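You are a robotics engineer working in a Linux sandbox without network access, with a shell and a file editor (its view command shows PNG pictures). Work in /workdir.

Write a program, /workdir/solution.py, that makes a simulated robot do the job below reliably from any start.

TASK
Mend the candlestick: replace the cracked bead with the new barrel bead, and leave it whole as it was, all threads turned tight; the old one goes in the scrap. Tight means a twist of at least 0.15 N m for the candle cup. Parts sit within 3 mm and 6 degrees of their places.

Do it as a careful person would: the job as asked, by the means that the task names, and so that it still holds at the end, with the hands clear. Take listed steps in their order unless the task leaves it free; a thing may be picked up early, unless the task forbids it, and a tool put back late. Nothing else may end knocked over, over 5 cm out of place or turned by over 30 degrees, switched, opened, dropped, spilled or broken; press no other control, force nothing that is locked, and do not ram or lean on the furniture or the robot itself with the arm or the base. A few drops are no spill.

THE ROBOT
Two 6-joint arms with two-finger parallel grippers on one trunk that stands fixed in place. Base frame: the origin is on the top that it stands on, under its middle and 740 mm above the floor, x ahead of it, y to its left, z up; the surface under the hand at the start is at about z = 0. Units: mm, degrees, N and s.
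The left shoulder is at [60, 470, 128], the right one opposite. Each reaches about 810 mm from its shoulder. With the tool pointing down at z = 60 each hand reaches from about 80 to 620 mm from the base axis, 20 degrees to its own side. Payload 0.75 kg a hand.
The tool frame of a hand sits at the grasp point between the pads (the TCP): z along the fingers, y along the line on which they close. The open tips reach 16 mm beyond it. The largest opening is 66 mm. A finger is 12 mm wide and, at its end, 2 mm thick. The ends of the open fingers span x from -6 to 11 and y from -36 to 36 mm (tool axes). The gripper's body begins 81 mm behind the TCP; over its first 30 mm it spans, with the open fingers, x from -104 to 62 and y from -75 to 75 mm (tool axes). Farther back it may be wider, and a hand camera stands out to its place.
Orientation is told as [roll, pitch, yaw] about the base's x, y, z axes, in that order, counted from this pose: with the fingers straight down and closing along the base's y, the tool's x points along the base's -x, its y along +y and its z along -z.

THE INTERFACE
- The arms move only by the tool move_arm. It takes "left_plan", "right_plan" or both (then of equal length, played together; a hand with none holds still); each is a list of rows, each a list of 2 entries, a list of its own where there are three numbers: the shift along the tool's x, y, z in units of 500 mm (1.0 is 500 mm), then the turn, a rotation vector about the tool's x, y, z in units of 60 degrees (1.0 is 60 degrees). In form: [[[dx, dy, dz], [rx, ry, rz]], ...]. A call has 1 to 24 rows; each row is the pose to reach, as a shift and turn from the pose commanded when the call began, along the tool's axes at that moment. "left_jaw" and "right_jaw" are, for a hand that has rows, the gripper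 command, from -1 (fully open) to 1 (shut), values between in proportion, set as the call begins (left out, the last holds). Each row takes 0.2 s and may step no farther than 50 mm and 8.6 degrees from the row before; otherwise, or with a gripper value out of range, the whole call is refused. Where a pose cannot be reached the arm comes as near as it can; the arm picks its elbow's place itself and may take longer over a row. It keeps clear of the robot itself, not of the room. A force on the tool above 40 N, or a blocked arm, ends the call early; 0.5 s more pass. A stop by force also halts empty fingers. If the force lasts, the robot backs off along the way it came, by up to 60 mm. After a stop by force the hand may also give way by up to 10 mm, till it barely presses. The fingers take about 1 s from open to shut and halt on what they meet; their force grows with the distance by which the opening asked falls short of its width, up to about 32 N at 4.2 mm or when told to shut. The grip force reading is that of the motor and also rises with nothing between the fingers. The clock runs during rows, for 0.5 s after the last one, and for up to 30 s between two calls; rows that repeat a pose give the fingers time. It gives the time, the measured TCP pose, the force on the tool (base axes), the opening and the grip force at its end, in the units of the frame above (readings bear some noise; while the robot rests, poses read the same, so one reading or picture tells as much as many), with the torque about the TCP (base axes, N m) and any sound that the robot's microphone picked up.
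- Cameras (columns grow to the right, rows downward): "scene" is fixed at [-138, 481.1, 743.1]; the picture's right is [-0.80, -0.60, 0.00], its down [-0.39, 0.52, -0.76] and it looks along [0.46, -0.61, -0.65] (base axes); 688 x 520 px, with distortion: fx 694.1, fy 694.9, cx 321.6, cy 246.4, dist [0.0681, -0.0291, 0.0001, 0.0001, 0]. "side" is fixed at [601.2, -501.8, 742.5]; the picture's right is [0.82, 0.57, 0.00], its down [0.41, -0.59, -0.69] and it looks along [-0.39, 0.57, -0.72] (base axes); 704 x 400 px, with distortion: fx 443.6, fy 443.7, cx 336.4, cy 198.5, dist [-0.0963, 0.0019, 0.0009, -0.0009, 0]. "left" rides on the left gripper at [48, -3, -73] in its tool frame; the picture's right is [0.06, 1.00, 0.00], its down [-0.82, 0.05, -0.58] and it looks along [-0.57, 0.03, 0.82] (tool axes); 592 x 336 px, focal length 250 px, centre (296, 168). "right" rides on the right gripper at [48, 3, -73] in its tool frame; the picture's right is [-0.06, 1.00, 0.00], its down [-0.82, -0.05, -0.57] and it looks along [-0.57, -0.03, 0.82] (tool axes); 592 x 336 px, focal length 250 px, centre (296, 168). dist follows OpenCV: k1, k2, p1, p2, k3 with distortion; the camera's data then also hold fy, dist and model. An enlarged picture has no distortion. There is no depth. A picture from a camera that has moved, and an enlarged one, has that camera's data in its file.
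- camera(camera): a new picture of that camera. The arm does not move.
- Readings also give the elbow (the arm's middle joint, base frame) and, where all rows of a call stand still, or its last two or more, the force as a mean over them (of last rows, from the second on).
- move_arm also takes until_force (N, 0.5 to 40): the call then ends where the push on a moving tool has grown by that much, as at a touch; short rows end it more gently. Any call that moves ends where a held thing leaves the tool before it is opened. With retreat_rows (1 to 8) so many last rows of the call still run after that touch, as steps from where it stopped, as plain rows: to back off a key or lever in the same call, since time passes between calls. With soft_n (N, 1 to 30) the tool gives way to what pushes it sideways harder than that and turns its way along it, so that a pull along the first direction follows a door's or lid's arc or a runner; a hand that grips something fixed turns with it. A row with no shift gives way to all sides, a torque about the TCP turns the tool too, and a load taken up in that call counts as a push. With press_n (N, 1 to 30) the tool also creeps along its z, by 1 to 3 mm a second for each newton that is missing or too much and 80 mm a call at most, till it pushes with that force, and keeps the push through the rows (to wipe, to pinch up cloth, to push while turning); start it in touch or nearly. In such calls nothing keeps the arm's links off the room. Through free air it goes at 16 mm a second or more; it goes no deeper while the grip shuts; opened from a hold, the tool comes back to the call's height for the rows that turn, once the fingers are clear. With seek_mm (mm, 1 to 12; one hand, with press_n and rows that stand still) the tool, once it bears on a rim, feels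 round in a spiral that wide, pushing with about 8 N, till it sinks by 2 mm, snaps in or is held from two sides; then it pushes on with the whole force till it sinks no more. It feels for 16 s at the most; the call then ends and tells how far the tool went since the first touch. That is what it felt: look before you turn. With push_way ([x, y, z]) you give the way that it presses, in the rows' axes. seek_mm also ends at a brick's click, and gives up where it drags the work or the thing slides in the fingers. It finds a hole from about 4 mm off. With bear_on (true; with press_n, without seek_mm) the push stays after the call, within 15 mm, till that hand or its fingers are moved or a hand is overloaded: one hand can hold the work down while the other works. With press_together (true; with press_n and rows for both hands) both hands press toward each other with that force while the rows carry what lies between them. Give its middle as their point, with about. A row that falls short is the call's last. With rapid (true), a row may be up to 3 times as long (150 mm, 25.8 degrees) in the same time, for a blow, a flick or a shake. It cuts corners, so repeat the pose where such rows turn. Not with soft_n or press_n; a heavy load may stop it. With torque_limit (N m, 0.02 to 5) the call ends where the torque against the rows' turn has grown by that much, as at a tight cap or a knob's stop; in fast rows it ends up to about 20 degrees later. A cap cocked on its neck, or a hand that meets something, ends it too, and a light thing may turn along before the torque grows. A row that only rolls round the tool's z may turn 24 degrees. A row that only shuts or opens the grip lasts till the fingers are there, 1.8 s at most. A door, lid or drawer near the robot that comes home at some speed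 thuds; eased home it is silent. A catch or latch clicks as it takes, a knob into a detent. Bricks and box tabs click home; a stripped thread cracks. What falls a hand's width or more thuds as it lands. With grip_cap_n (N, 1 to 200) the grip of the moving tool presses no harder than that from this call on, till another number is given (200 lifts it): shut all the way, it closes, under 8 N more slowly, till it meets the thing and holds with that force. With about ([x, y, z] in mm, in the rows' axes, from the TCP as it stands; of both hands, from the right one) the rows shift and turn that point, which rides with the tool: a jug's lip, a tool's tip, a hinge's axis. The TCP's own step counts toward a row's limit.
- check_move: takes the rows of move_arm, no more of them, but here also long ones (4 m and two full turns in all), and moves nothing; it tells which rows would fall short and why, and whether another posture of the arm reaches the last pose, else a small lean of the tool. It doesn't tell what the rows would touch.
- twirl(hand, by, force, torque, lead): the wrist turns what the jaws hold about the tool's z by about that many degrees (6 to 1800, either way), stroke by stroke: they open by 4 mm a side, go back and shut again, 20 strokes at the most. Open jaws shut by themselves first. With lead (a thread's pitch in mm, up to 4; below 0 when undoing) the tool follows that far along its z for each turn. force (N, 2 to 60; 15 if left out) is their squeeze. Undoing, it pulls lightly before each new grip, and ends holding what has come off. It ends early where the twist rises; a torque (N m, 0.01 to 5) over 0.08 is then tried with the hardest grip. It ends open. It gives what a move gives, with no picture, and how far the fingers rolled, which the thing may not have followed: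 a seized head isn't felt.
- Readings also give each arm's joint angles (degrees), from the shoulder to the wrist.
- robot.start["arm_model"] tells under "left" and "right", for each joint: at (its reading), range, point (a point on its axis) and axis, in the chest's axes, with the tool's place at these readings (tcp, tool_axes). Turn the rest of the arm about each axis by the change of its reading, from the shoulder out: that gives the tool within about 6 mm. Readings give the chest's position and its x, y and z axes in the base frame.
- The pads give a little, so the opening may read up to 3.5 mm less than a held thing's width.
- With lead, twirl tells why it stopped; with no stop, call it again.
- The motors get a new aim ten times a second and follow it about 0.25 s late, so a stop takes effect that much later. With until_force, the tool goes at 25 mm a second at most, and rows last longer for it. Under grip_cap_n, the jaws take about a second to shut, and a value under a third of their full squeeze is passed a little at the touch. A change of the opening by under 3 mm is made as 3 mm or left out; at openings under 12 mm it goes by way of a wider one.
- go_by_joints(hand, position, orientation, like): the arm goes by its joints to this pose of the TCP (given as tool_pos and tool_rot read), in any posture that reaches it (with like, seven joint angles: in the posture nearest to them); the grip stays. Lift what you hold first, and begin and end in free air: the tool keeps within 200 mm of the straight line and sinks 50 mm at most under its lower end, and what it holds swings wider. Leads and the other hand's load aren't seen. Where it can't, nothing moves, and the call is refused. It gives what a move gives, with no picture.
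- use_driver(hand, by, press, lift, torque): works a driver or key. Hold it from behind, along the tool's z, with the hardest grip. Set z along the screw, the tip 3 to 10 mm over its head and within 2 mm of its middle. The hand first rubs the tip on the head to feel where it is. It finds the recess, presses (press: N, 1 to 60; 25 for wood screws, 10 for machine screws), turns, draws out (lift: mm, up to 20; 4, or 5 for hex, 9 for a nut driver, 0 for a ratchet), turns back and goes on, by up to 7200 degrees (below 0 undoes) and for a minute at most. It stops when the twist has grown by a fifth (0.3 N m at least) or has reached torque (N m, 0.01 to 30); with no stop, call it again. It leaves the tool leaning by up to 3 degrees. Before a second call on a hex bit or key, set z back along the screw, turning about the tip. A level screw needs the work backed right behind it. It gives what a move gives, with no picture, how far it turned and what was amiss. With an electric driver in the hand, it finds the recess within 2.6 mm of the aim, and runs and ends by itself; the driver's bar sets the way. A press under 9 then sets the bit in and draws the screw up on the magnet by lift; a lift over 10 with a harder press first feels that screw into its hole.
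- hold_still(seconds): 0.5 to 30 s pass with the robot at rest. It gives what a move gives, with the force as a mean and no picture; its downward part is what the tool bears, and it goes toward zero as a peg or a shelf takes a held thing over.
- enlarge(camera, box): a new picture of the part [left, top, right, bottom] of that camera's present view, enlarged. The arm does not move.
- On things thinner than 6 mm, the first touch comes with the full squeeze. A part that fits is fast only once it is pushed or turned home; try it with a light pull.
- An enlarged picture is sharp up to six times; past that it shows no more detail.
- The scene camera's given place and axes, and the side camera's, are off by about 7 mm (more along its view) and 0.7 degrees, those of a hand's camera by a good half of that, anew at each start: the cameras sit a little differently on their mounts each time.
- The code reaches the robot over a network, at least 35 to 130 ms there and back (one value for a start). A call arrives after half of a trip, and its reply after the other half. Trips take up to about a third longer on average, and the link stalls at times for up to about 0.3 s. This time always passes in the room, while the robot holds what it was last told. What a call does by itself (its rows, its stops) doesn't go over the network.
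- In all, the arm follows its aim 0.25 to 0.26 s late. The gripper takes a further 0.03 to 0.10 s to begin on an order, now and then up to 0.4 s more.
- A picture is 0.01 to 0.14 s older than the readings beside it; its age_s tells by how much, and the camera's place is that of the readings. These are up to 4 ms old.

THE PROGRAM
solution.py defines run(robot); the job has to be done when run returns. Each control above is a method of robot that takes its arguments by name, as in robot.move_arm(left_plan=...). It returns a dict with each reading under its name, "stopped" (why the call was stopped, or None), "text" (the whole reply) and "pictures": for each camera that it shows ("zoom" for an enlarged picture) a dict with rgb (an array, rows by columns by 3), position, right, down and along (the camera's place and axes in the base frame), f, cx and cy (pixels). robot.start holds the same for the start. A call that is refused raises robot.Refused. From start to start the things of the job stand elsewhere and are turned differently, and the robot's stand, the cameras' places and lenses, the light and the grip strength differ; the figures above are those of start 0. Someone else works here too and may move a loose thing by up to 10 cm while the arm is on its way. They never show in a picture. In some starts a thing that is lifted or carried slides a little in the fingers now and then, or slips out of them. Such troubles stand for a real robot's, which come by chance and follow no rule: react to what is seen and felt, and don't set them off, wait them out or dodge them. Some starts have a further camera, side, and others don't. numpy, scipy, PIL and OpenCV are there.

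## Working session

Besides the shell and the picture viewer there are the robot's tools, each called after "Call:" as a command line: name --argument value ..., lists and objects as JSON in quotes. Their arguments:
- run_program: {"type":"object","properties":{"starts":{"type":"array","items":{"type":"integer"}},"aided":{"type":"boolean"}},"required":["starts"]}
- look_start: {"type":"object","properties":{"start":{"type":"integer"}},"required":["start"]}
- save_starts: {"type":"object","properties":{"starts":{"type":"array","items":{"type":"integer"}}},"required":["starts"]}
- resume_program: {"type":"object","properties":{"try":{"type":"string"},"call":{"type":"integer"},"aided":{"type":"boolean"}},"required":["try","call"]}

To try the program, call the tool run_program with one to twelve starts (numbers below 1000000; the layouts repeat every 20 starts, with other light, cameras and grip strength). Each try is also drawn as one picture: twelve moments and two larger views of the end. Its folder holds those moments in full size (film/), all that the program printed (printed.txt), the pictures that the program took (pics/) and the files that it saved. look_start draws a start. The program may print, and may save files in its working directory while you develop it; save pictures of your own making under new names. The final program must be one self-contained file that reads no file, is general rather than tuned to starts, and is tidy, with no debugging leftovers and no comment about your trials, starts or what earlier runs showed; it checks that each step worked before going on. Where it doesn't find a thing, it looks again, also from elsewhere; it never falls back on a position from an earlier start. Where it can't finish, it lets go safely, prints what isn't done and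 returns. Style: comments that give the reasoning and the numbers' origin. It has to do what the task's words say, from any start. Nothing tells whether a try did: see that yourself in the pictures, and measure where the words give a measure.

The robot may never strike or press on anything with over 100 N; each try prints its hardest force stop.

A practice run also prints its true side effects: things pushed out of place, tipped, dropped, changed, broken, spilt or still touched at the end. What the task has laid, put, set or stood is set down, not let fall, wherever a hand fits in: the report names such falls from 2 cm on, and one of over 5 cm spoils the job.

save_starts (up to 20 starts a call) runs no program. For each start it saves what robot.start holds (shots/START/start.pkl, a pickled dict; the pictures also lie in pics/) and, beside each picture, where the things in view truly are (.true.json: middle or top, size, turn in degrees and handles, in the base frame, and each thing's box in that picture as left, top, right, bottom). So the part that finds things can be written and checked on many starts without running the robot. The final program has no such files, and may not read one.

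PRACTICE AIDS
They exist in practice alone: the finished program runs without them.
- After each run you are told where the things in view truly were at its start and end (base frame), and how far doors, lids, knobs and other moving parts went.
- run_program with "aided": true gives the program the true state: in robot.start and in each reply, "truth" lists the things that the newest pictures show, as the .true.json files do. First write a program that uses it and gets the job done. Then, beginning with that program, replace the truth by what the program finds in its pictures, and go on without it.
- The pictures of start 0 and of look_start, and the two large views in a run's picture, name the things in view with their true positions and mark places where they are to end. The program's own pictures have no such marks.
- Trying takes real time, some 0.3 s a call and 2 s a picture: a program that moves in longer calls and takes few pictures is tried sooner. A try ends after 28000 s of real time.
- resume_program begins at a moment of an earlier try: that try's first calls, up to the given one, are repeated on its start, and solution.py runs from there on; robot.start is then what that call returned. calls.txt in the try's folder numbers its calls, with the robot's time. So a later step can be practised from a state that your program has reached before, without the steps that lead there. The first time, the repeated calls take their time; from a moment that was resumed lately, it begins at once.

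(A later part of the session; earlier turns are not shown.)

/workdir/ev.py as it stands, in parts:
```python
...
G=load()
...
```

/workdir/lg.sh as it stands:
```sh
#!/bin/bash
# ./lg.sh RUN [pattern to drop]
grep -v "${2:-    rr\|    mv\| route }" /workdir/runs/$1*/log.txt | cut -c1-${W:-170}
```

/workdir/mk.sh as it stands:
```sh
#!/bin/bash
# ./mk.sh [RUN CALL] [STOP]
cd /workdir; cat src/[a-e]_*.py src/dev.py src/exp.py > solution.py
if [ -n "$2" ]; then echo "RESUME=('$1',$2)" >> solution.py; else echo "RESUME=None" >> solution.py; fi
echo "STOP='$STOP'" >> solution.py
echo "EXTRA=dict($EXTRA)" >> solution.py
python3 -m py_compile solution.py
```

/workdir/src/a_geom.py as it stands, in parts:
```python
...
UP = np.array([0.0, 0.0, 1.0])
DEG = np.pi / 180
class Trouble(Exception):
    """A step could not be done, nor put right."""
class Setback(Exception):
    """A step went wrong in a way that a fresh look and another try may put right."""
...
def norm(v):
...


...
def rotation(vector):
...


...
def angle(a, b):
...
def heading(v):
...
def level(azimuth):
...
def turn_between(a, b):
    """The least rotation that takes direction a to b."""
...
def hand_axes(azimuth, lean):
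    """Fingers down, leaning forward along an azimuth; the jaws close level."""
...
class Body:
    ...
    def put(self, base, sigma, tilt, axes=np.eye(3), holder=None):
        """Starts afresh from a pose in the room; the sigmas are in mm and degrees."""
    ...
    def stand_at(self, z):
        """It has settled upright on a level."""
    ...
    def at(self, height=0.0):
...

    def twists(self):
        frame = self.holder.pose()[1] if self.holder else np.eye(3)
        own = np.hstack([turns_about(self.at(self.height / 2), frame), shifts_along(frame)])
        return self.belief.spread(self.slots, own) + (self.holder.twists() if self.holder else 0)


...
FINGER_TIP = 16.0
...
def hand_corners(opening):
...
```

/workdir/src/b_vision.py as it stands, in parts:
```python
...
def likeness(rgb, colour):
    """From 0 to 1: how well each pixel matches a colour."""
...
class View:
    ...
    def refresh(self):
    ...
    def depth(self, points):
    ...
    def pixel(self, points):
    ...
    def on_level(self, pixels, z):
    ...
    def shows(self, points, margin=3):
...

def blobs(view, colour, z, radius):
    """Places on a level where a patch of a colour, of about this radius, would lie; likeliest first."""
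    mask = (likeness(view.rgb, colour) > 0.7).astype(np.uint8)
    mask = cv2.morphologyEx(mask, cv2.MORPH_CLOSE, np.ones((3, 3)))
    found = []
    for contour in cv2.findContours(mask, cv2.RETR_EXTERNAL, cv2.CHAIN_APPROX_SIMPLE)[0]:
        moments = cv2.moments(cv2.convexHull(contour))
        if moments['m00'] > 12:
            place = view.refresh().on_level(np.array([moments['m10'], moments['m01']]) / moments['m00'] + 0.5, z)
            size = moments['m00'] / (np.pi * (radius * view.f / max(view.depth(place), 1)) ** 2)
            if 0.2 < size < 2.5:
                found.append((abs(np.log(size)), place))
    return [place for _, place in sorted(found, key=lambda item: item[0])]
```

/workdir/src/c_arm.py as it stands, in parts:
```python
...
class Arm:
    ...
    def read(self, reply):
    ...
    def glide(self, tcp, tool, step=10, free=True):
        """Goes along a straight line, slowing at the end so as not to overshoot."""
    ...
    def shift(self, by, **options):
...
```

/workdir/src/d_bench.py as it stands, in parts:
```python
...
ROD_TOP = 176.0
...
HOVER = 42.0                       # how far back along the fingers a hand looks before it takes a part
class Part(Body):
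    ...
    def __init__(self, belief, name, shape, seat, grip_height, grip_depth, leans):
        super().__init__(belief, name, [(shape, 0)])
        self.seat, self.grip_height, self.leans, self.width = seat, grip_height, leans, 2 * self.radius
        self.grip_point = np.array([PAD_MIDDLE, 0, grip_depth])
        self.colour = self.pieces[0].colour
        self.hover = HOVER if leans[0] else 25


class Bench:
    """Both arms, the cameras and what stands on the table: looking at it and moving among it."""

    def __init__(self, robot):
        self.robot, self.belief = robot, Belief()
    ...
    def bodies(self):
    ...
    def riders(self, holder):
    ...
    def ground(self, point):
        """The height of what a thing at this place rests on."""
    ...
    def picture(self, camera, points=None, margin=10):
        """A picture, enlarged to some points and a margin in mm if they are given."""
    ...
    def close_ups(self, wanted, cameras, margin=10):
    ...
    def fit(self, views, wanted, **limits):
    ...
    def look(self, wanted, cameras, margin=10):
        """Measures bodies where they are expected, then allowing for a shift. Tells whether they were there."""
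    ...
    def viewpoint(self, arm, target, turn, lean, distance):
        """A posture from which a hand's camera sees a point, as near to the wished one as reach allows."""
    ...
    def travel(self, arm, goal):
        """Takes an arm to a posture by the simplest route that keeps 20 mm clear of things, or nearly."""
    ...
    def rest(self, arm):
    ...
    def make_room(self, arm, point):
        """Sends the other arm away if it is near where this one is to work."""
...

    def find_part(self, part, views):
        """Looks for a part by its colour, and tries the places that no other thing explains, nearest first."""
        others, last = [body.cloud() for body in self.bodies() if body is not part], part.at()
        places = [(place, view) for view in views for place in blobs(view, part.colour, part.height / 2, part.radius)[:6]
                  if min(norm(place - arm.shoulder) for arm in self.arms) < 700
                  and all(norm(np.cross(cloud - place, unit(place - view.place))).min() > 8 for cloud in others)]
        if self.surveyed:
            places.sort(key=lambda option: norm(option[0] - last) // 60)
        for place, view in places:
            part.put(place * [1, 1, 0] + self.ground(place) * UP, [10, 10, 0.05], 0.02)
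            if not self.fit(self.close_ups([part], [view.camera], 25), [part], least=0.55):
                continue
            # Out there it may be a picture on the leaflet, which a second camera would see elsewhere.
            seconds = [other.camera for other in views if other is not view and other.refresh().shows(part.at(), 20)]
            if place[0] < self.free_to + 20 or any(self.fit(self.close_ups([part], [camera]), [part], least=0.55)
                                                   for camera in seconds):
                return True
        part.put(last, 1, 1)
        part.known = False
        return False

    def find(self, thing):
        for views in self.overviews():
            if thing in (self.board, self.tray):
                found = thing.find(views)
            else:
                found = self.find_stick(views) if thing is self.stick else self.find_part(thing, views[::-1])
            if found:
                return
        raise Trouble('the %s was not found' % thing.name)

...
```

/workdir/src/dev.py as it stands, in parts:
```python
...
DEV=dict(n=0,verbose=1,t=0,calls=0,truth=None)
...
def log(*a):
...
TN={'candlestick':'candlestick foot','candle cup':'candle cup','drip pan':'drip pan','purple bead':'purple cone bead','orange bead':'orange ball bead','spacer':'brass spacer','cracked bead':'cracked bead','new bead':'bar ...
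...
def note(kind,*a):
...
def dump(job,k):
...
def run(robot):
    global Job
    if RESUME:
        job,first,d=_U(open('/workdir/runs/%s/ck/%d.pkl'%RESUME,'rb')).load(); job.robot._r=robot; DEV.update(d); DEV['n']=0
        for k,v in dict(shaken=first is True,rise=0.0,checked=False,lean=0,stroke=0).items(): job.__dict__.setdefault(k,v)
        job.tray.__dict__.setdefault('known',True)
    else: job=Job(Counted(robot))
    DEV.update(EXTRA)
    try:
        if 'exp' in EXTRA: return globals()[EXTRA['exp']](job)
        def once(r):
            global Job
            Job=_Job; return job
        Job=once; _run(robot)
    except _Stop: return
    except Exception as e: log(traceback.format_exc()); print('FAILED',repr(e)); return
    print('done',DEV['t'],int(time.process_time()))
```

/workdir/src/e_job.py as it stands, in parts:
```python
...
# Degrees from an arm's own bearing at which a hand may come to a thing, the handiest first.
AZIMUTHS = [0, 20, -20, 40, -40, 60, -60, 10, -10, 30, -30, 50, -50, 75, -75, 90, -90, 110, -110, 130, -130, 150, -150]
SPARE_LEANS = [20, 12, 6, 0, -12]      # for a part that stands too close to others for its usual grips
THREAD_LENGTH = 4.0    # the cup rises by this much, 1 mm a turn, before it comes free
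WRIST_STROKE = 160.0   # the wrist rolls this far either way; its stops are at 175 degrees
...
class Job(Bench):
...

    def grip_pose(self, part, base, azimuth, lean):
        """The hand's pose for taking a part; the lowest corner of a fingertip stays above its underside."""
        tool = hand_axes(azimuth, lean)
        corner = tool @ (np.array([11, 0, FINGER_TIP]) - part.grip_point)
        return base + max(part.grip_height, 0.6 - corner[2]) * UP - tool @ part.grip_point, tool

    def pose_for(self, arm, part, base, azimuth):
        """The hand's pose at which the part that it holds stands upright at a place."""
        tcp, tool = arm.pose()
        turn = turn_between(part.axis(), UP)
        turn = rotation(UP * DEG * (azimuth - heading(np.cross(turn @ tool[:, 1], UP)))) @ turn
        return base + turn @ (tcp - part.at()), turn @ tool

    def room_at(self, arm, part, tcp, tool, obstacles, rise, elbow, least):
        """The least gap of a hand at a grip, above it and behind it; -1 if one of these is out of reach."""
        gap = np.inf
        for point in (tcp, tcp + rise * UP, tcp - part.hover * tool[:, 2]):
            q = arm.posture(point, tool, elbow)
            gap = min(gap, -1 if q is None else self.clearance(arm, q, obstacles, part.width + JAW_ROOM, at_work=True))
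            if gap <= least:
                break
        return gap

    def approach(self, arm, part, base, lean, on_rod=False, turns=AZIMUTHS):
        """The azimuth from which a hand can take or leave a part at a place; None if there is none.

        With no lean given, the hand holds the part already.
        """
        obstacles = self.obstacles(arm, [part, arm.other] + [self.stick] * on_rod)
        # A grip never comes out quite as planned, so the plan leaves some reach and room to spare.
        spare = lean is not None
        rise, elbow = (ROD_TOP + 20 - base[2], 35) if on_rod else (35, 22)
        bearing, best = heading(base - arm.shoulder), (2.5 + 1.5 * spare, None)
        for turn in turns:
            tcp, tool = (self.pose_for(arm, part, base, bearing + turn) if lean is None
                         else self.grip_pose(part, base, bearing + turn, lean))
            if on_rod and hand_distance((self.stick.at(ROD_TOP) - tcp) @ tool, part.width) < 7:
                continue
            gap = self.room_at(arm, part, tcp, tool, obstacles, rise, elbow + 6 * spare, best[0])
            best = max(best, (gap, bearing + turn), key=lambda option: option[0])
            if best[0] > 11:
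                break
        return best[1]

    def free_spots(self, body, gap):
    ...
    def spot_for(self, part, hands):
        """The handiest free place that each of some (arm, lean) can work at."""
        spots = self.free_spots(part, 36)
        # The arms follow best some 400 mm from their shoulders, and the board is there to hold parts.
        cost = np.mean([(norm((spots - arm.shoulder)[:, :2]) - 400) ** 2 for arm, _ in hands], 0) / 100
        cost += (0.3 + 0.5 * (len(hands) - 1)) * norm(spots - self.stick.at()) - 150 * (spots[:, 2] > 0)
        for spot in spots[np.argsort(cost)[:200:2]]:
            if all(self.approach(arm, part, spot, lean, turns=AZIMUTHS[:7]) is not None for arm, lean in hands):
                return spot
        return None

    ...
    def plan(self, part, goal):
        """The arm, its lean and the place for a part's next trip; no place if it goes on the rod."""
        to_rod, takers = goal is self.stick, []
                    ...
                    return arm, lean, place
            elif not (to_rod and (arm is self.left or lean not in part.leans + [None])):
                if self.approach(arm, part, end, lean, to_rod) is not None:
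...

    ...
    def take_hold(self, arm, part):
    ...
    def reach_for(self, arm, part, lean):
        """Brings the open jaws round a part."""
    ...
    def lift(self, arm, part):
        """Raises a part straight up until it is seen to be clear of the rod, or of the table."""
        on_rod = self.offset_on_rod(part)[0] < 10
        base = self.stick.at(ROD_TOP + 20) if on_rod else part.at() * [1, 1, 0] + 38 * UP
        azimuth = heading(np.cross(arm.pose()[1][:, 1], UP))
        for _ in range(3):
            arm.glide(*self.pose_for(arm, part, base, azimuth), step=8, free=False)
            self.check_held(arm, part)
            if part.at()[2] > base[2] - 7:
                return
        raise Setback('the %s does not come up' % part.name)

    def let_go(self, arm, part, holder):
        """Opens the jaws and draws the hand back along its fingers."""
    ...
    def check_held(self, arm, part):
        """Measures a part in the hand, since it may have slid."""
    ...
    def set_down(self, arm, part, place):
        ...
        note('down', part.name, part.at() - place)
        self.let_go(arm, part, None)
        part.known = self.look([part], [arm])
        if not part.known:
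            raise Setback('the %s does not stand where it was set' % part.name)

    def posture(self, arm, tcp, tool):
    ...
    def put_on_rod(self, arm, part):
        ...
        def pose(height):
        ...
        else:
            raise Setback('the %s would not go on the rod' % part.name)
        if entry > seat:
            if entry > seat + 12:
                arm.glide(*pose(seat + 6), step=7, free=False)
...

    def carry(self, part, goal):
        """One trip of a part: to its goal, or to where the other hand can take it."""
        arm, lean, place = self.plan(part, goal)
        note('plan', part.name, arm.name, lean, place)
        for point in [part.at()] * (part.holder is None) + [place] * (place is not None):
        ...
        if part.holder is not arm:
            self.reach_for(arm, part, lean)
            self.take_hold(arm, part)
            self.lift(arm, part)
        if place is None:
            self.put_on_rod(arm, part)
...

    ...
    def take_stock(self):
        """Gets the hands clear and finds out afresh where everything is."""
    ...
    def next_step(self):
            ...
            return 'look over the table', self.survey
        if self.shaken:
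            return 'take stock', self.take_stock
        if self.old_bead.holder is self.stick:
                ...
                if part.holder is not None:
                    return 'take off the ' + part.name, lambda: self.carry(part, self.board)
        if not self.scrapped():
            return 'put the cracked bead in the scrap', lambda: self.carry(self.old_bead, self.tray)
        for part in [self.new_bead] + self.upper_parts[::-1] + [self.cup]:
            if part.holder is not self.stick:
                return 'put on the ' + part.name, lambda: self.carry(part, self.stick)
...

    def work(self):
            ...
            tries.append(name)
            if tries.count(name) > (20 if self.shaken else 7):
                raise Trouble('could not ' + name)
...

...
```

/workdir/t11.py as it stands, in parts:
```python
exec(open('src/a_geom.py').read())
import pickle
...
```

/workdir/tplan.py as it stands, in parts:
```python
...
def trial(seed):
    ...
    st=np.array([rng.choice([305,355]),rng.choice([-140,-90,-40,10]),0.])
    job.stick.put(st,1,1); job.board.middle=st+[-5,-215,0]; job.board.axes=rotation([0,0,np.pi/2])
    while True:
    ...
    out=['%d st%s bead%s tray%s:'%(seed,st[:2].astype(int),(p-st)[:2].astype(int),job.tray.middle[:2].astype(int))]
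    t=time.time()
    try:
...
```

```bash
cd /workdir && export OMP_NUM_THREADS=1 OPENBLAS_NUM_THREADS=1; sed -i 's/^    t=time.time()$/    t=time.time(); G["JOB"]=job/' tplan.py; cat > t5.py <<'E'
from tplan import *
for seed in (20,74,96):
    print(trial(seed)); job=G['JOB']; part=job.new_bead; base=part.at(); print(job.free_to)
    for extra in (0,20):
      job.free_to+=extra
      res=[]
      for arm in job.arms:
        obstacles=job.obstacles(arm,[part,arm.other]); b=heading(base-arm.shoulder)
        for lean in (-25,-18,-12,-6,0,6,12,20,29,36,43):
            for turn in range(-180,180,10):
                g=job.room_at(arm,part,*job.grip_pose(part,base,b+turn,lean),obstacles,35,28,0)
                res.append((round(float(g),1),arm.name[0],lean,turn))
      print(extra,sorted(res)[::-1][:8])
E
python3 t5.py
```

```text
20 st[355 -90] bead[ 73 -46] tray[291  55]: r0B r15B r15B r15B r15B r29 FAIL no hand can bring the new bead to the candlestick 2s
465.0
0 [(8.3, 'r', -6, 140), (7.2, 'r', -6, 150), (3.5, 'r', -12, 140), (2.5, 'r', 12, -100), (2.3, 'r', 0, 140), (2.1, 'r', 29, 30), (2.1, 'r', 20, 30), (2.1, 'r', -25, -150)]
20 [(9.4, 'r', 6, -110), (9.2, 'r', -6, 70), (9.0, 'r', 0, 70), (9.0, 'r', 0, -110), (8.3, 'r', -6, 140), (7.7, 'r', 0, 140), (7.2, 'r', 0, 150), (7.2, 'r', -6, 150)]
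74 st[305  10] bead[75 32] tray[279 227]: r15B r15B r15B r15B r15B r29T > l29 FAIL no hand can bring the new bead to the candlestick 6s
415.0
0 [(5.5, 'l', -6, -140), (2.9, 'l', -6, -150), (0.9, 'l', -12, -70), (0.1, 'r', 12, 0), (0.0, 'r', 43, -30), (0.0, 'r', 43, -40), (0.0, 'r', 20, 0), (0.0, 'r', 20, -10)]
20 [(6.3, 'r', 6, 0), (6.0, 'l', 6, 110), (5.6, 'l', 0, -140), (5.5, 'l', -6, -140), (5.3, 'l', 6, -140), (4.9, 'l', 0, -70), (4.9, 'l', -6, -70), (4.5, 'l', 6, -70)]
96 st[355 -40] bead[84 17] tray[355 161]: r15B r15B r15B r15B r15B r29T > l29 FAIL no hand can bring the new bead to the candlestick 6s
472.50370649271895
0 [(5.2, 'r', -6, 100), (4.5, 'r', -6, 110), (3.5, 'l', -12, -150), (1.8, 'r', -12, 110), (0.6, 'l', -18, 170), (0.5, 'r', -6, 170), (0.5, 'r', -12, 170), (0.5, 'l', 20, -10)]
20 [(7.6, 'r', -6, 100), (5.8, 'r', 12, -10), (4.8, 'r', -6, 110), (4.1, 'r', 6, 10), (4.1, 'r', -6, -170), (3.5, 'l', -12, -150), (3.3, 'r', 0, -170), (3.1, 'r', 0, -160)]
```

```bash
cd /workdir && export OMP_NUM_THREADS=1 OPENBLAS_NUM_THREADS=1; python3 - <<'E'
p='src/e_job.py'; s=open(p).read()
s=s.replace("AZIMUTHS = [0, 20, -20, 40, -40, 60, -60, 10, -10, 30, -30, 50, -50, 75, -75, 90, -90, 110, -110, 130, -130, 150, -150]",
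"HANDY_TURNS = [0, 20, -20, 40, -40, 60, -60]\nALL_TURNS = HANDY_TURNS + [turn for turn in sorted(range(-160, 161, 10), key=abs) if turn not in HANDY_TURNS]")
s=s.replace("turns=AZIMUTHS[:7]","turns=HANDY_TURNS").replace("turns=AZIMUTHS","turns=ALL_TURNS")
s=s.replace("[20, 12, 6, 0, -12]     ","[20, 12, 6, 0, -6, -12] ")
s=s.replace('''        bearing, best = heading(base - arm.shoulder), (2.5 + 1.5 * spare, None)
''','''        bearing, need, azimuth = heading(base - arm.shoulder), 2.5 + 1.5 * spare, None
''')
s=s.replace('''            gap = self.room_at(arm, part, tcp, tool, obstacles, rise, elbow + 6 * spare, best[0])
            best = max(best, (gap, bearing + turn), key=lambda option: option[0])
            if best[0] > 11:
                break
        return best[1]
''','''            gap = self.room_at(arm, part, tcp, tool, obstacles, rise, elbow + 6 * spare, need)
            if gap > need:
                need, azimuth = gap + 1, bearing + turn
            if azimuth is not None and need > (12 if turn in HANDY_TURNS else 8):
                break
        return azimuth
''')
open(p,'w').write(s)
E
cat > t5.py <<'E'
from tplan import *
print(trial(0)); job=G['JOB']
arm=job.right
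print(arm.limits/DEG)
for d in (200,280,360,440,520,600):
    p=arm.shoulder*[1,1,0]+d*level(40)+20*UP
    print('d',d)
    for lean in (-40,-30,-15,30,45):
        r=[]
        for turn in range(-180,180,20):
            q=arm.posture(p,hand_axes(40+turn,lean),25)
            r.append('%3d/%3d'%(q[3]/DEG,q[4]/DEG) if q is not None else '   -   ')
        print('%3d'%lean,*r)
E
python3 t5.py; timeout 550 python3 tplan.py 0 140 > v/plan.txt; wc -l v/plan.txt; grep 'FAIL\|LOOP' v/plan.txt
```

```text
0 st[355 -40] bead[ 16 125] tray[247  95]: r15B r15B r15B r15B r15B r29 r29 r15 r15 r15 r15 r15 0s
[[-175.0  175.0]
 [-104.0   70.0]
 [   2.0  178.0]
 [-175.0  175.0]
 [-105.0  126.0]
 [-175.0  175.0]]
d 200
-40    -     85/ 29  68/ 43  54/ 52  43/ 59  34/ 66  25/ 71  17/ 76   9/ 78   1/ 79  -6/ 78 -14/ 76 -22/ 71 -31/ 66 -40/ 59 -52/ 52 -65/ 43 -82/ 29
-30    -     53/ 23  52/ 36  45/ 46  37/ 53  30/ 59  22/ 64  15/ 68   8/ 70   1/ 71  -5/ 70 -12/ 68 -19/ 64 -27/ 59 -34/ 53 -42/ 45 -49/ 36 -49/ 23
-15    -     14/ 31  22/ 35  24/ 40  22/ 45  19/ 50  15/ 53  11/ 56   6/ 57   1/ 58  -3/ 57  -8/ 56 -12/ 53 -16/ 50 -19/ 45 -21/ 40 -19/ 35 -11/ 31
 30    -     -5/ 70 -12/ 68 -19/ 64 -27/ 59 -34/ 53 -42/ 45 -49/ 36 -49/ 23    -     52/ 23  52/ 36  45/ 46  37/ 53  30/ 59  22/ 64  15/ 68    -   
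 45    -       -    -15/ 79 -23/ 75 -32/ 69 -42/ 62 -54/ 55 -70/ 47    -       -       -     73/ 48  57/ 55  45/ 62  35/ 69  26/ 75  18/ 79    -   
d 280
-40    -       -     76/ 37  60/ 49  47/ 59  37/ 68  27/ 76  19/ 82  10/ 86   1/ 88  -7/ 86 -16/ 82 -24/ 76 -34/ 68 -44/ 59 -57/ 48 -74/ 36    -   
-30    -     58/ 18  55/ 31  47/ 43  39/ 53  31/ 61  23/ 68  16/ 73   9/ 77   1/ 78  -5/ 77 -13/ 73 -20/ 68 -28/ 61 -36/ 53 -44/ 43 -52/ 31 -55/ 17
-15    -     14/ 29  21/ 34  23/ 40  22/ 46  19/ 52  15/ 56  11/ 60   6/ 62   1/ 62  -3/ 62  -8/ 60 -12/ 56 -16/ 52 -19/ 46 -20/ 40 -18/ 34 -10/ 29
 30    -     -5/ 77 -13/ 73 -20/ 68 -28/ 61 -36/ 52 -44/ 43 -52/ 31 -55/ 17    -     58/ 18  55/ 31  47/ 43  39/ 53  31/ 61  23/ 68  16/ 73   9/ 77
 45    -     -7/ 91 -17/ 87 -26/ 80 -36/ 72 -47/ 62 -61/ 52 -81/ 41    -       -       -     84/ 41  64/ 52  50/ 62  39/ 72  29/ 80  20/ 87    -   
d 360
-40    -     99/ 19  75/ 34  59/ 48  47/ 61  37/ 73  28/ 83  20/ 91  10/ 96   1/ 98  -7/ 96 -17/ 91 -25/ 83 -34/ 73 -44/ 61 -56/ 48 -72/ 34 -97/ 19
-30    -     50/ 18  51/ 31  45/ 44  38/ 56  31/ 66  24/ 74  16/ 81   9/ 85   1/ 87  -6/ 85 -13/ 81 -21/ 74 -28/ 66 -35/ 55 -42/ 44 -48/ 31 -46/ 18
-15    -     12/ 33  19/ 38  21/ 44  21/ 50  18/ 57  15/ 62  10/ 66   6/ 69   1/ 69  -3/ 69  -7/ 66 -12/ 62 -15/ 57 -17/ 50 -18/ 44 -16/ 37  -9/ 33
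 30    -     -6/ 85 -13/ 81 -21/ 74 -28/ 66 -35/ 55 -42/ 44 -48/ 31 -46/ 18    -     49/ 18  51/ 31  45/ 44  38/ 56  31/ 66  24/ 74  16/ 81   9/ 85
 45    -     -8/101 -18/ 96 -27/ 87 -37/ 76 -48/ 64 -62/ 51 -81/ 38    -       -       -     84/ 38  64/ 51  51/ 64  40/ 76  30/ 87  21/ 96  11/102
d 440
-40    -     83/ 18  67/ 34  55/ 50  46/ 65  37/ 79  29/ 92  21/103  12/111   1/114  -9/111 -18/103 -26/ 92 -34/ 79 -43/ 65 -52/ 50 -64/ 34 -80/ 17
-30    -     37/ 21  44/ 34  41/ 48  36/ 61  30/ 73  24/ 83  17/ 92   9/ 98   1/100  -6/ 98 -14/ 92 -21/ 83 -27/ 73 -33/ 61 -38/ 48 -41/ 34 -34/ 21
-15    -     10/ 39  16/ 44  19/ 50  19/ 57  17/ 64  14/ 70  10/ 75   6/ 78   1/ 79  -3/ 78  -7/ 75 -11/ 70 -14/ 64 -16/ 57 -16/ 50 -13/ 44  -7/ 39
 30    -     -6/ 98 -14/ 92 -21/ 83 -27/ 73 -33/ 61 -38/ 48 -40/ 34 -34/ 21   2/ 15  37/ 22  44/ 34  41/ 48  36/ 61  30/ 73  24/ 83  17/ 92   9/ 98
 45    -    -10/117 -20/108 -29/ 96 -37/ 82 -47/ 68 -59/ 52 -75/ 36    -       -       -     78/ 36  62/ 52  50/ 68  40/ 83  32/ 96  23/108  13/118
d 520
-40    -     60/ 19  57/ 37  50/ 54  43/ 72  37/ 89  32/109    -       -       -       -       -    -29/109 -34/ 89 -40/ 72 -47/ 54 -54/ 37 -57/ 19
-30    -     27/ 28  36/ 40  36/ 54  33/ 69  29/ 83  24/ 98    -       -       -       -       -    -21/ 98 -26/ 83 -30/ 69 -33/ 54 -33/ 40 -24/ 28
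-15    -      9/ 48  14/ 53  17/ 60  17/ 67  16/ 75  13/ 83  10/ 89   6/ 94   1/ 95  -3/ 94  -7/ 89 -10/ 83 -13/ 75 -14/ 67 -14/ 59 -11/ 53  -5/ 48
 30    -       -       -    -21/ 98 -26/ 83 -30/ 69 -33/ 54 -33/ 40 -24/ 28   1/ 22  27/ 28  36/ 40  36/ 54  33/ 69  29/ 83  24/ 98    -       -   
 45    -       -       -       -    -38/ 92 -45/ 73 -54/ 55 -65/ 37 -80/ 19    -     83/ 19  68/ 37  57/ 56  48/ 74  41/ 92    -       -       -   
d 600
-40    -     41/ 26  47/ 43  44/ 62  41/ 85    -       -       -       -       -       -       -       -       -    -38/ 85 -41/ 62 -44/ 43 -37/ 25
-30    -     20/ 38  30/ 50  32/ 65  31/ 85    -       -       -       -       -       -       -       -       -    -28/ 85 -29/ 65 -26/ 50 -17/ 38
-15    -      7/ 61  12/ 67  15/ 75  16/ 87    -       -       -       -       -       -       -       -       -    -13/ 87 -12/ 75  -9/ 67  -4/ 61
 30    -       -       -       -       -    -28/ 85 -29/ 65 -26/ 50 -17/ 38   1/ 33  20/ 38  30/ 50  32/ 65  31/ 85    -       -       -       -   
 45    -       -       -       -       -    -43/ 86 -48/ 62 -53/ 41 -54/ 21    -     57/ 22  56/ 41  51/ 62  46/ 86    -       -       -       -   
140 v/plan.txt
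```

```bash
cd /workdir && export OMP_NUM_THREADS=1 OPENBLAS_NUM_THREADS=1; python3 - <<'E'
def sub(p,pairs):
    s=open(p).read()
    for a,b in pairs:
        assert s.count(a)==1,(p,a,s.count(a))
        s=s.replace(a,b)
    open(p,'w').write(s)
def cut(p,a,b,new):
    s=open(p).read(); i=s.index(a); j=s.index(b,i); open(p,'w').write(s[:i]+new+s[j:])

sub('src/a_geom.py',[('''    def twists(self):
        frame = self.holder''','''    def lowest(self):
        return self.cloud()[:, 2].min()

    def twists(self):
        frame = self.holder''')])
cut('src/b_vision.py','def blobs(','    found = []\n    for contour','''def blobs(view, colour, z, radius, known=()):
    """Places on a level where a patch of a colour, of about this radius, would lie; likeliest first.

    What known bodies show of that colour is left out, with a border of 3 mm.
    """
    mask = (likeness(view.refresh().rgb, colour) > 0.7).astype(np.uint8)
    for body in known:
        base, axes = body.pose()
        for cloud in [base + piece.points @ axes.T for piece in body.pieces if piece.colour == colour]:
            if view.depth(cloud).min() > 10:
                hull = cv2.convexHull(view.pixel(cloud).astype(np.int32))
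                cv2.fillConvexPoly(mask, hull, 0)
                cv2.polylines(mask, [hull], True, 0, int(6 * view.f / view.depth(cloud).mean()) + 1)
    mask = cv2.morphologyEx(mask, cv2.MORPH_CLOSE, np.ones((3, 3)))
''')
sub('src/b_vision.py',[("place = view.refresh().on_level(","place = view.on_level(")])
sub('src/d_bench.py',[('''        self.hover = HOVER if leans[0] else 25
''','''        self.hover = HOVER if leans[0] else 25
        self.reversible = shape not in ('pan', 'cup')

    def tumbled(self):
        """A lesser tilt than 20 degrees is squared up by the jaws, or allowed for once it is held."""
        return self.holder is None and angle(self.axis(), UP) > 20
''')])
cut('src/d_bench.py','    def find_part(self','    def find(self, thing)','''    def stands_at(self, part, place, view, views):
        """Tries whether a part stands upright where a picture shows its colour."""
        part.put(place * [1, 1, 0] + self.ground(place) * UP, [10, 10, 0.05], 0.02)
        if not self.fit(self.close_ups([part], [view.camera], 25), [part], least=0.55):
            return False
        # Out there it may be a picture on the leaflet, which a second camera would see elsewhere.
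        seconds = [other.camera for other in views if other is not view and other.refresh().shows(part.at(), 20)]
        return place[0] < self.free_to + 20 or any(self.fit(self.close_ups([part], [camera]), [part], least=0.55)
                                                   for camera in seconds)

    def lies_at(self, part, place):
        """Looks at a place from all sides, tries each way that a part may rest there, and keeps the best fit."""
        part.put(place * [1, 1, 0] + self.ground(place) * UP, 1, 1)
        free = [arm for arm in (self.right, self.left) if not self.riders(arm)]
        for arm in free:
            q = self.viewpoint(arm, place, 0, 15, 280)
            if q is not None:
                self.travel(arm, q)
        views = self.close_ups([part], [camera for camera in self.fixed + free if self.frames[camera].refresh().shows(place, 12)], 25)
        ways = [(0, 0), (180, 0)] + [(tilt, way) for tilt in (90, 50) for way in range(0, 360, 30)]
        if part.reversible:
            ways = [(tilt, way) for tilt, way in ways if tilt < 90 or (tilt == 90 and way < 180)]
        before, best, state = (self.belief.x.copy(), self.belief.cov.copy()), 0.5, None
        for tilt, way in ways * (len(views) > 1):
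            axes = rotation(level(way + 90) * tilt * DEG)
            base = place * [1, 1, 0] - axes[:, 2] * [1, 1, 0] * part.height / 2
            part.put(base + (self.ground(place) - (part.skin @ axes[2]).min()) * UP, [8, 8, 3], 15 if tilt else 6, axes)
            share = self.fit(views, [part], least=best)
            note('way', tilt, way, float(share), part.axis() * 100)
            if share:
                best, state = share + 0.02, (self.belief.x, self.belief.cov, axes)
            self.belief.x, self.belief.cov = before[0].copy(), before[1].copy()
        if state is None:
            return False
        self.belief.x, self.belief.cov, part.axes = state
        if part.reversible and part.axis()[2] < 0:
            part.axes = part.axes * [1, -1, -1]
        if angle(part.axis(), UP) < 6 and abs(part.lowest() - self.ground(part.at())) < 3:
            part.stand_at(self.ground(part.at()))
        note('lies', part.name, part.at(part.height / 2), angle(part.axis(), UP), heading(part.axis()), best)
        return True

    def find_part(self, part, views):
        """Looks for a part by its colour, and tries the places that no other thing explains.

        At first it stands upright. One that was lost may lie any way, likely near where it was last seen.
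        """
        others, last = [body for body in self.bodies() if body is not part], part.at()
        places = [(place, view) for view in views
                  for place in blobs(view, part.colour, part.height / 2, part.radius, others)[:6]
                  if min(norm(place - arm.shoulder) for arm in self.arms) < 700]
        if self.surveyed:
            places = sorted((option for option in places if option[0][0] < self.free_to + 50),
                            key=lambda option: norm(option[0] - last) // 60)[:8]
        for k, (place, view) in enumerate(places):
            if not self.surveyed:
                if self.stands_at(part, place, view, views):
                    return True
            elif all(norm(place - tried) > 12 for tried, _ in places[:k]) and self.lies_at(part, place):
                return True
        part.put(last, 1, 1)
        part.known = False
        return False

''')
p='src/e_job.py'
cut(p,'    def grip_pose(self','    def room_at(self','''    def grip_pose(self, part, base, azimuth, lean):
        """The hand's pose for taking a part; the lowest corner of a fingertip stays above its underside."""
        tool = hand_axes(azimuth, lean)
        axis = part.axis() if part.tumbled() else UP
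        floor = part.lowest() if part.tumbled() else base[2]
        tcp = base + part.grip_height * axis - tool @ part.grip_point
        tip = min(tcp[2] + tool[2] @ [x, 0, FINGER_TIP] for x in (-6, 11))
        return tcp + max(0, floor + 0.6 - tip) * UP, tool

    def pose_for(self, arm, part, base, azimuth):
        """The hand's pose at which the part that it holds stands upright at a place.

        If the hand's body would then come within 12 mm of the table, the part is left leaning.
        """
        tcp, tool = arm.pose()
        turn = turn_between(part.axis(), UP)
        if self.awry(arm, part):
            x, _, z = part.axis() @ tool
            cloud, body = part.cloud() - tcp, hand_corners(part.width)[:-4]
            for lean in np.linspace(np.arctan2(-x, -z) / DEG, 0, 60):
                axes = hand_axes(azimuth, lean)
                if (body @ axes[2]).min() > (cloud @ tool @ axes[2]).min() + 12:
                    break
            turn = axes @ tool.T
            return base - turn @ (part.at() - tcp) * [1, 1, 0] - (cloud @ turn[2]).min() * UP, axes
        turn = rotation(UP * DEG * (azimuth - heading(np.cross(turn @ tool[:, 1], UP)))) @ turn
        return base + turn @ (tcp - part.at()), turn @ tool

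    def awry(self, arm, part):
        """Whether a hand holds a part so far askew that it would have to lean past its range to stand it upright."""
        x, _, z = part.axis() @ arm.pose()[1]
        return not -36 < np.arctan2(-x, -z) / DEG < 49

''')
sub(p,[('''        for turn in turns:
            tcp, tool = (self.pose_for''','''        if part.tumbled():
            # The jaws close across its axis and the fingers point to its foot, so that raising them stands it up.
            turns = [heading(part.axis()) + 180 * (lean > 0) - bearing] if part.axis()[2] > -0.9 else turns
        for turn in turns:
            tcp, tool = (self.pose_for'''),
('''            elif not (to_rod and (arm is self.left or lean not in part.leans + [None])):''',
 '''            elif not (to_rod and (arm is self.left or (self.awry(arm, part) if lean is None else lean not in part.leans))):'''),
('''        base = self.stick.at(ROD_TOP + 20) if on_rod else part.at() * [1, 1, 0] + 38 * UP
        azimuth = heading(np.cross(arm.pose()[1][:, 1], UP))
        for _ in range(3):
            arm.glide(*self.pose_for(arm, part, base, azimuth), step=8, free=False)
            self.check_held(arm, part)
            if part.at()[2] > base[2] - 7:
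                return
''','''        height, azimuth = ROD_TOP + 20 if on_rod else 38, heading(np.cross(arm.pose()[1][:, 1], UP))
        for _ in range(3):
            if on_rod:
                arm.glide(*self.pose_for(arm, part, self.stick.at(height), azimuth), step=8, free=False)
            elif part.lowest() < height:
                arm.shift((height - part.lowest()) * UP, step=8, free=False)
            self.check_held(arm, part)
            if part.lowest() > height - 7:
                return
'''),
('''        self.let_go(arm, part, None)
        part.known = self.look([part], [arm])
        if not part.known:
            raise Setback('the %s does not stand where it was set' % part.name)
''','''        # One that is let go leaning may settle either way, so it is then looked at from all sides.
        upright = angle(part.axis(), UP) < 8
        self.let_go(arm, part, None)
        part.known = upright and self.look([part], [arm])
'''),
('''        else:
            raise Setback('the %s would not go on the rod' % part.name)
''','''        else:
            self.carry(part, self.board)
            part.known = False
            raise Setback('the %s would not go on the rod' % part.name)
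'''),
('''    def carry(self, part, goal):
        """One trip of a part: to its goal, or to where the other hand can take it."""
        arm, lean, place = self.plan(part, goal)
''','''    def pick_up(self, arm, part, lean):
        self.reach_for(arm, part, lean)
        self.take_hold(arm, part)
        self.lift(arm, part)

    def stand_up(self, part):
        """Takes a tumbled part with the hand leaning far one way, and sets it down leaning the other way."""
        for lean in TUMBLED_LEANS:
            for arm in (self.right, self.left):
                if self.approach(arm, part, part.at(), lean) is not None:
                    note('stand', part.name, arm.name, lean)
                    self.make_room(arm, part.at())
                    self.pick_up(arm, part, lean)
                    return self.carry(part, self.board)
        raise Trouble('the %s lies where no hand can take it' % part.name)

    def carry(self, part, goal):
        """One trip of a part: to its goal, or to where it can be taken better."""
        if part.tumbled():
            return self.stand_up(part)
        arm, lean, place = self.plan(part, goal)
'''),
('''            self.reach_for(arm, part, lean)
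            self.take_hold(arm, part)
            self.lift(arm, part)
        if place''','''            self.pick_up(arm, part, lean)
        if place'''),
('''        if self.shaken:
            return 'take stock\'''','''        if self.shaken or not all(part.known for part in self.parts):
            return 'take stock\''''),
("if tries.count(name) > (20 if self.shaken else 7):","if tries.count(name) > (24 if step == self.take_stock else 8):"),
('''THREAD_LENGTH = 4.0 ''','''TUMBLED_LEANS = [46, -36, 38, -28, 28, -18, 15, -5]
THREAD_LENGTH = 4.0 '''),
])
E
cat > src/exp.py <<'E'
def tumble(job):
    arm=job.right
    for part in [job.cup]+job.upper_parts+[job.new_bead]:
        lean=-32
        if job.approach(arm,part,part.at(),lean) is None: lean=-20
        if job.approach(arm,part,part.at(),lean) is None: log('skip',part.name); continue
        home=part.at(); job.make_room(arm,home); job.pick_up(arm,part,lean)
        tcp,tool=arm.pose(); cloud=(part.cloud()-tcp)@tool
        az=heading(home-arm.shoulder)+{'candle cup':50,'drip pan':-50,'purple bead':70,'orange bead':-40,'spacer':45,'new bead':-60}[part.name]
        axes=hand_axes(az,62 if part.name=='drip pan' else 54)
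        low=min((cloud@axes[2]).min(),(hand_corners(part.width)@axes[2]).min()-8)
        goal=home-axes@part.grip_point*[1,1,0]-low*UP+UP
        job.travel(arm,job.posture(arm,goal+35*UP,axes)); arm.glide(goal,axes,step=6)
        log('drop',part.name,part.lowest(),angle(part.axis(),UP))
        job.let_go(arm,part,None); job.picture(arm); job.picture(job.fixed[0])
        log('truth',[(t['name'],t['centre'],t['tilt']) for t in DEV['truth'] if t['name']==TN[part.name] and 'centre' in t])
    job.rest(arm)
    for part in [job.cup]+job.upper_parts+[job.new_bead]: part.known=False
    job.shaken=True; dump(job,True)
    job.take_stock(); job.shaken=False; dump(job,False)
E
sed -i "s/job.tray.__dict__.setdefault('known',True)/for p in job.parts: p.reversible=p.name not in ('drip pan','candle cup')/" src/dev.py
sed -i "s/^    job.stick.put(st,1,1);/    [setattr(p,'reversible',True) for p in job.parts]; job.stick.put(st,1,1);/" tplan.py
python3 tplan.py 0 6; grep ===== runs/027_start25/log.txt;  grep 'left\b\|down' runs/027_start25/log.txt | grep -v route | head -8; ls runs/027_start25/pics | head -5
```

```text
0 st[355 -40] bead[ 16 125] tray[247  95]: r15B r15B r15B r15B r15B r29 r29 r15 r15 r15 r15 r15 0s
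1 st[305 -40] bead[ 70 -45] tray[357 108]: r0B r15B r15B r15B r15B r29 r6T > r29 r15 r15 r15 r15 r0 4s
2 st[355 -90] bead[-106  -38] tray[254 145]: r0B r15B r15B r15B r15B r29 r29 r15 r15 r15 r15 r0 0s
3 st[ 355 -140] bead[-87 -58] tray[239  94]: r0B r15B r15B r15B r15T r29 r29 r15 r15 r15 r15 r0 0s
4 st[355  10] bead[94 75] tray[303 266]: r25B r15B r15B r15B r15B r29T > l29 l29T > r29 r15 r15 r15 r15 r25 12s
5 st[355  10] bead[-95 -33] tray[372 206]: r25B r15B r15B r15B r15T r29T > l29 r29 r15 r15 r15 r15 r25 8s
[0 0] ===== look over the table
[31 53] ===== unscrew the candle cup
[109 180] ===== take off the candle cup
[122 201] ===== take off the drip pan
[136 226] ===== take off the purple bead
[150 251] ===== take off the orange bead
[164 277] ===== take off the spacer
[178 302] ===== put the cracked bead in the scrap
[193 332] ===== put the cracked bead in the scrap
[209 361] ===== put on the new bead
[232 400] ===== put on the spacer
[256 436] ===== put on the orange bead
[276 468] ===== put on the purple bead
[299 501] ===== put on the drip pan
[319 532] ===== put on the candle cup
[339 561] ===== screw the candle cup tight
[413 663] ===== check the work
[19 37]   fingers 8 left True 0.72 1 [ 0.1  0.1 -0.2] [ 4.7 -0.6  2.4]
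[119 196] down candle cup [0.6 0.6 0.6]
[133 222] down drip pan [1.6 1.0 0.1]
[147 247] down purple bead [1.2 1.3 1.7]
[161 272] down orange bead [1.4 1.1 0.6]
[175 298] down spacer [ 0.0 -0.2 -0.9]
[190 328] down cracked bead [-0.2  0.5 -0.4]
[193 332] plan cracked bead left 29 [412.0 112.0   4.0]
000_left.json
000_left.png
000_right.json
000_right.png
000_scene.json
```

```bash
cd /workdir && STOP='put on the spacer' ./mk.sh 027_start36 190
```

```text
(no output)
```

Call:
resume_program --try "027_start36" --call 190 --aided true

```text
start 36: the program ran to its end; ended at 377 s after 39 calls; force stops 0; side effects: none; picture: runs/028_start36/film.png
truly, at the start (base frame, mm): green ball bead middle [305.0, -140.0, 46.0], turned -90.0 degrees; brass spacer middle [305.0, -140.0, 68.0], turned -90.0 degrees; barrel bead middle [374.0, -94.0, 15.0], turned 59.0 degrees; brass spacer middle [305.0, -140.0, 110.0], turned -90.0 degrees; orange ball bead middle [305.0, -140.0, 129.0], turned -90.0 degrees; purple cone bead middle [305.0, -140.0, 153.0], turned -90.0 degrees; drip pan middle [305.0, -140.0, 170.0], turned -90.0 degrees; candle cup middle [305.0, -140.0, 188.0], turned -90.0 degrees; cracked bead middle [305.0, -140.0, 89.0], turned -90.0 degrees; scrap top [198.0, 12.0, 4.0], turned 171.0 degrees; candlestick foot middle [305.0, -140.0, 88.0], turned -90.0 degrees; round stone middle [253.0, 460.0, 14.0], turned -90.0 degrees; square stone middle [253.0, 402.0, 13.0], turned -101.0 degrees; jewel box lid middle [375.0, 460.0, 23.0], turned -90.0 degrees; bead board middle [300.0, -355.0, 3.0], turned -90.0 degrees; square stone middle [193.0, 460.0, 13.0], turned -73.0 degrees
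truly, at the end (base frame, mm): green ball bead middle [305.0, -140.0, 46.0], turned -90.0 degrees; brass spacer middle [305.0, -140.0, 68.0], turned -90.0 degrees; barrel bead middle [305.0, -139.0, 89.0], turned 33.0 degrees; brass spacer middle [162.0, -164.0, 6.0], turned -74.0 degrees; orange ball bead middle [162.0, -92.0, 14.0], turned -68.0 degrees; purple cone bead middle [308.0, -296.0, 16.0], turned -109.0 degrees; drip pan middle [381.0, -381.0, 13.0], turned -128.0 degrees; candle cup middle [378.0, -296.0, 26.0], turned -6.0 degrees; cracked bead middle [200.0, 8.0, 19.0], turned -70.0 degrees; scrap top [198.0, 12.0, 4.0], turned 171.0 degrees; candlestick foot middle [305.0, -140.0, 88.0], turned -90.0 degrees; scrap tray middle [198.0, 12.0, 11.0], turned 171.0 degrees; bead board middle [300.0, -355.0, 3.0], turned -90.0 degrees; leaflet middle [548.0, -119.0, 133.0], turned -93.0 degrees; oval stone middle [193.0, 402.0, 14.0], turned -112.0 degrees; square stone middle [253.0, 402.0, 13.0], turned -101.0 degrees
```

```bash
cd /workdir && W=190 ./lg.sh 028_start36 | head -50; EXTRA="exp='tumble'" ./mk.sh 027_start36 190
```

```text
[190 307] ===== put on the new bead
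[190 307] plan new bead right 6 [ 228.0 -300.0    6.0]
[192 318]   fit [1] r ok 106/125 s13  bead [371.7 -97.4   0.0] 0.0 e[-2 -3  0] t0
[194 322] reached new bead [ 0.7 -0.7 -1.2]
[197 325]   fit [2] r ok 108/123 s0  bead [371.8 -97.7  36.9] 0.6 e[-2 -4  0] t0
[197 325] held new bead [ 0.4  0.1 -1.4] 5.63
[200 334]   fit [3] r ok 88/122 s1  bead [ 228.1 -298.4   38.9] 0.3 e[-5 -1  0] t0
[200 334] held new bead [-0.1  0.0 -0.9] 5.39
[202 338] down new bead [ 0.2  1.2 -0.3]
[205 342]   fit [4] r ok 71/127 s7  bead [ 227.2 -300.2    6.0] 0.0 e[-5 -3  0] t0
[205 342] ===== put on the new bead
[205 342] plan new bead right 29 None
[207 346]   fit [5] r ok 108/127 s2  bead [ 226.7 -301.1    6.0] 0.0 e[-5 -4  0] t0
[209 349] reached new bead [-0.0 -0.3  0.2]
[212 353]   fit [6] r ok 113/121 s3  bead [ 223.0 -299.9   34.3] 0.4 e[-5 -4 -1] t1
[212 353] held new bead [1.0 0.0 2.1] 29.42
[217 361]   fit [7, 8] lr ok 89/96 93/118 s13 stick [ 303.1 -141.8   -0.0] 0.0 e[-2 -2  0] t0;  bead [ 302.8 -141.9  195.5] 2.1 e[-2 -2  0] t1
[220 365] aimed new bead [ -0.1  -0.2 180.5]
[223 367]   fit [9, 10] lr ok 98/106 95/118 s2 stick [ 303.3 -141.7   -0.0] 0.0 e[-2 -2  0] t0;  bead [ 303.9 -142.1  167.8] 0.4 e[-2 -2  1] t2
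[223 367] entered new bead True [  0.6  -0.4 167.8] 0.35
[225 373] seated new bead [-0.6  0.3 -0.2]
[229 376]   fit [11, 12] lr ok 241/280 69/76 s4 stick [ 303.2 -141.8   -0.0] 0.0 e[-2 -2  0] t0;  bead [ 303.4 -141.0   73.8] 0.1 e[-2 -2  0] t0
[229 376] left new bead True [ 0.2  0.8 -0.2]
[229 376] ===== put on the spacer
```

Call:
resume_program --try "027_start36" --call 190 --aided true

```text
start 36: the program ran to its end; ended at 824 s after 216 calls; force stops 0; side effects: none; picture: runs/029_start36/film.png
truly, at the start (base frame, mm): green ball bead middle [305.0, -140.0, 46.0], turned -90.0 degrees; brass spacer middle [305.0, -140.0, 68.0], turned -90.0 degrees; barrel bead middle [374.0, -94.0, 15.0], turned 59.0 degrees; brass spacer middle [305.0, -140.0, 110.0], turned -90.0 degrees; orange ball bead middle [305.0, -140.0, 129.0], turned -90.0 degrees; purple cone bead middle [305.0, -140.0, 153.0], turned -90.0 degrees; drip pan middle [305.0, -140.0, 170.0], turned -90.0 degrees; candle cup middle [305.0, -140.0, 188.0], turned -90.0 degrees; cracked bead middle [305.0, -140.0, 89.0], turned -90.0 degrees; scrap top [198.0, 12.0, 4.0], turned 171.0 degrees; candlestick foot middle [305.0, -140.0, 88.0], turned -90.0 degrees; round stone middle [253.0, 460.0, 14.0], turned -90.0 degrees; square stone middle [253.0, 402.0, 13.0], turned -101.0 degrees; jewel box lid middle [375.0, 460.0, 23.0], turned -90.0 degrees; bead board middle [300.0, -355.0, 3.0], turned -90.0 degrees; square stone middle [193.0, 460.0, 13.0], turned -73.0 degrees
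truly, at the end (base frame, mm): green ball bead middle [305.0, -140.0, 46.0], turned -90.0 degrees; brass spacer middle [305.0, -140.0, 68.0], turned -90.0 degrees; barrel bead middle [374.0, -94.0, 15.0], turned 59.0 degrees; brass spacer middle [169.0, -180.0, 6.0], turned 85.0 degrees; orange ball bead middle [166.0, -88.0, 17.0], turned -101.0 degrees; purple cone bead middle [309.0, -317.0, 16.0], turned 138.0 degrees; drip pan middle [423.0, -403.0, 12.0], turned 107.0 degrees; candle cup middle [377.0, -290.0, 21.0], turned -15.0 degrees; cracked bead middle [200.0, 8.0, 19.0], turned -70.0 degrees; scrap top [198.0, 12.0, 4.0], turned 171.0 degrees; candlestick foot middle [305.0, -140.0, 88.0], turned -90.0 degrees; leaflet middle [548.0, -119.0, 133.0], turned -93.0 degrees; scrap tray middle [198.0, 12.0, 11.0], turned 171.0 degrees; bead board middle [300.0, -355.0, 3.0], turned -90.0 degrees; oval stone middle [193.0, 402.0, 14.0], turned -112.0 degrees; jewel box lid middle [375.0, 460.0, 23.0], turned -90.0 degrees
FAILED Trouble('the candle cup was not found')
```

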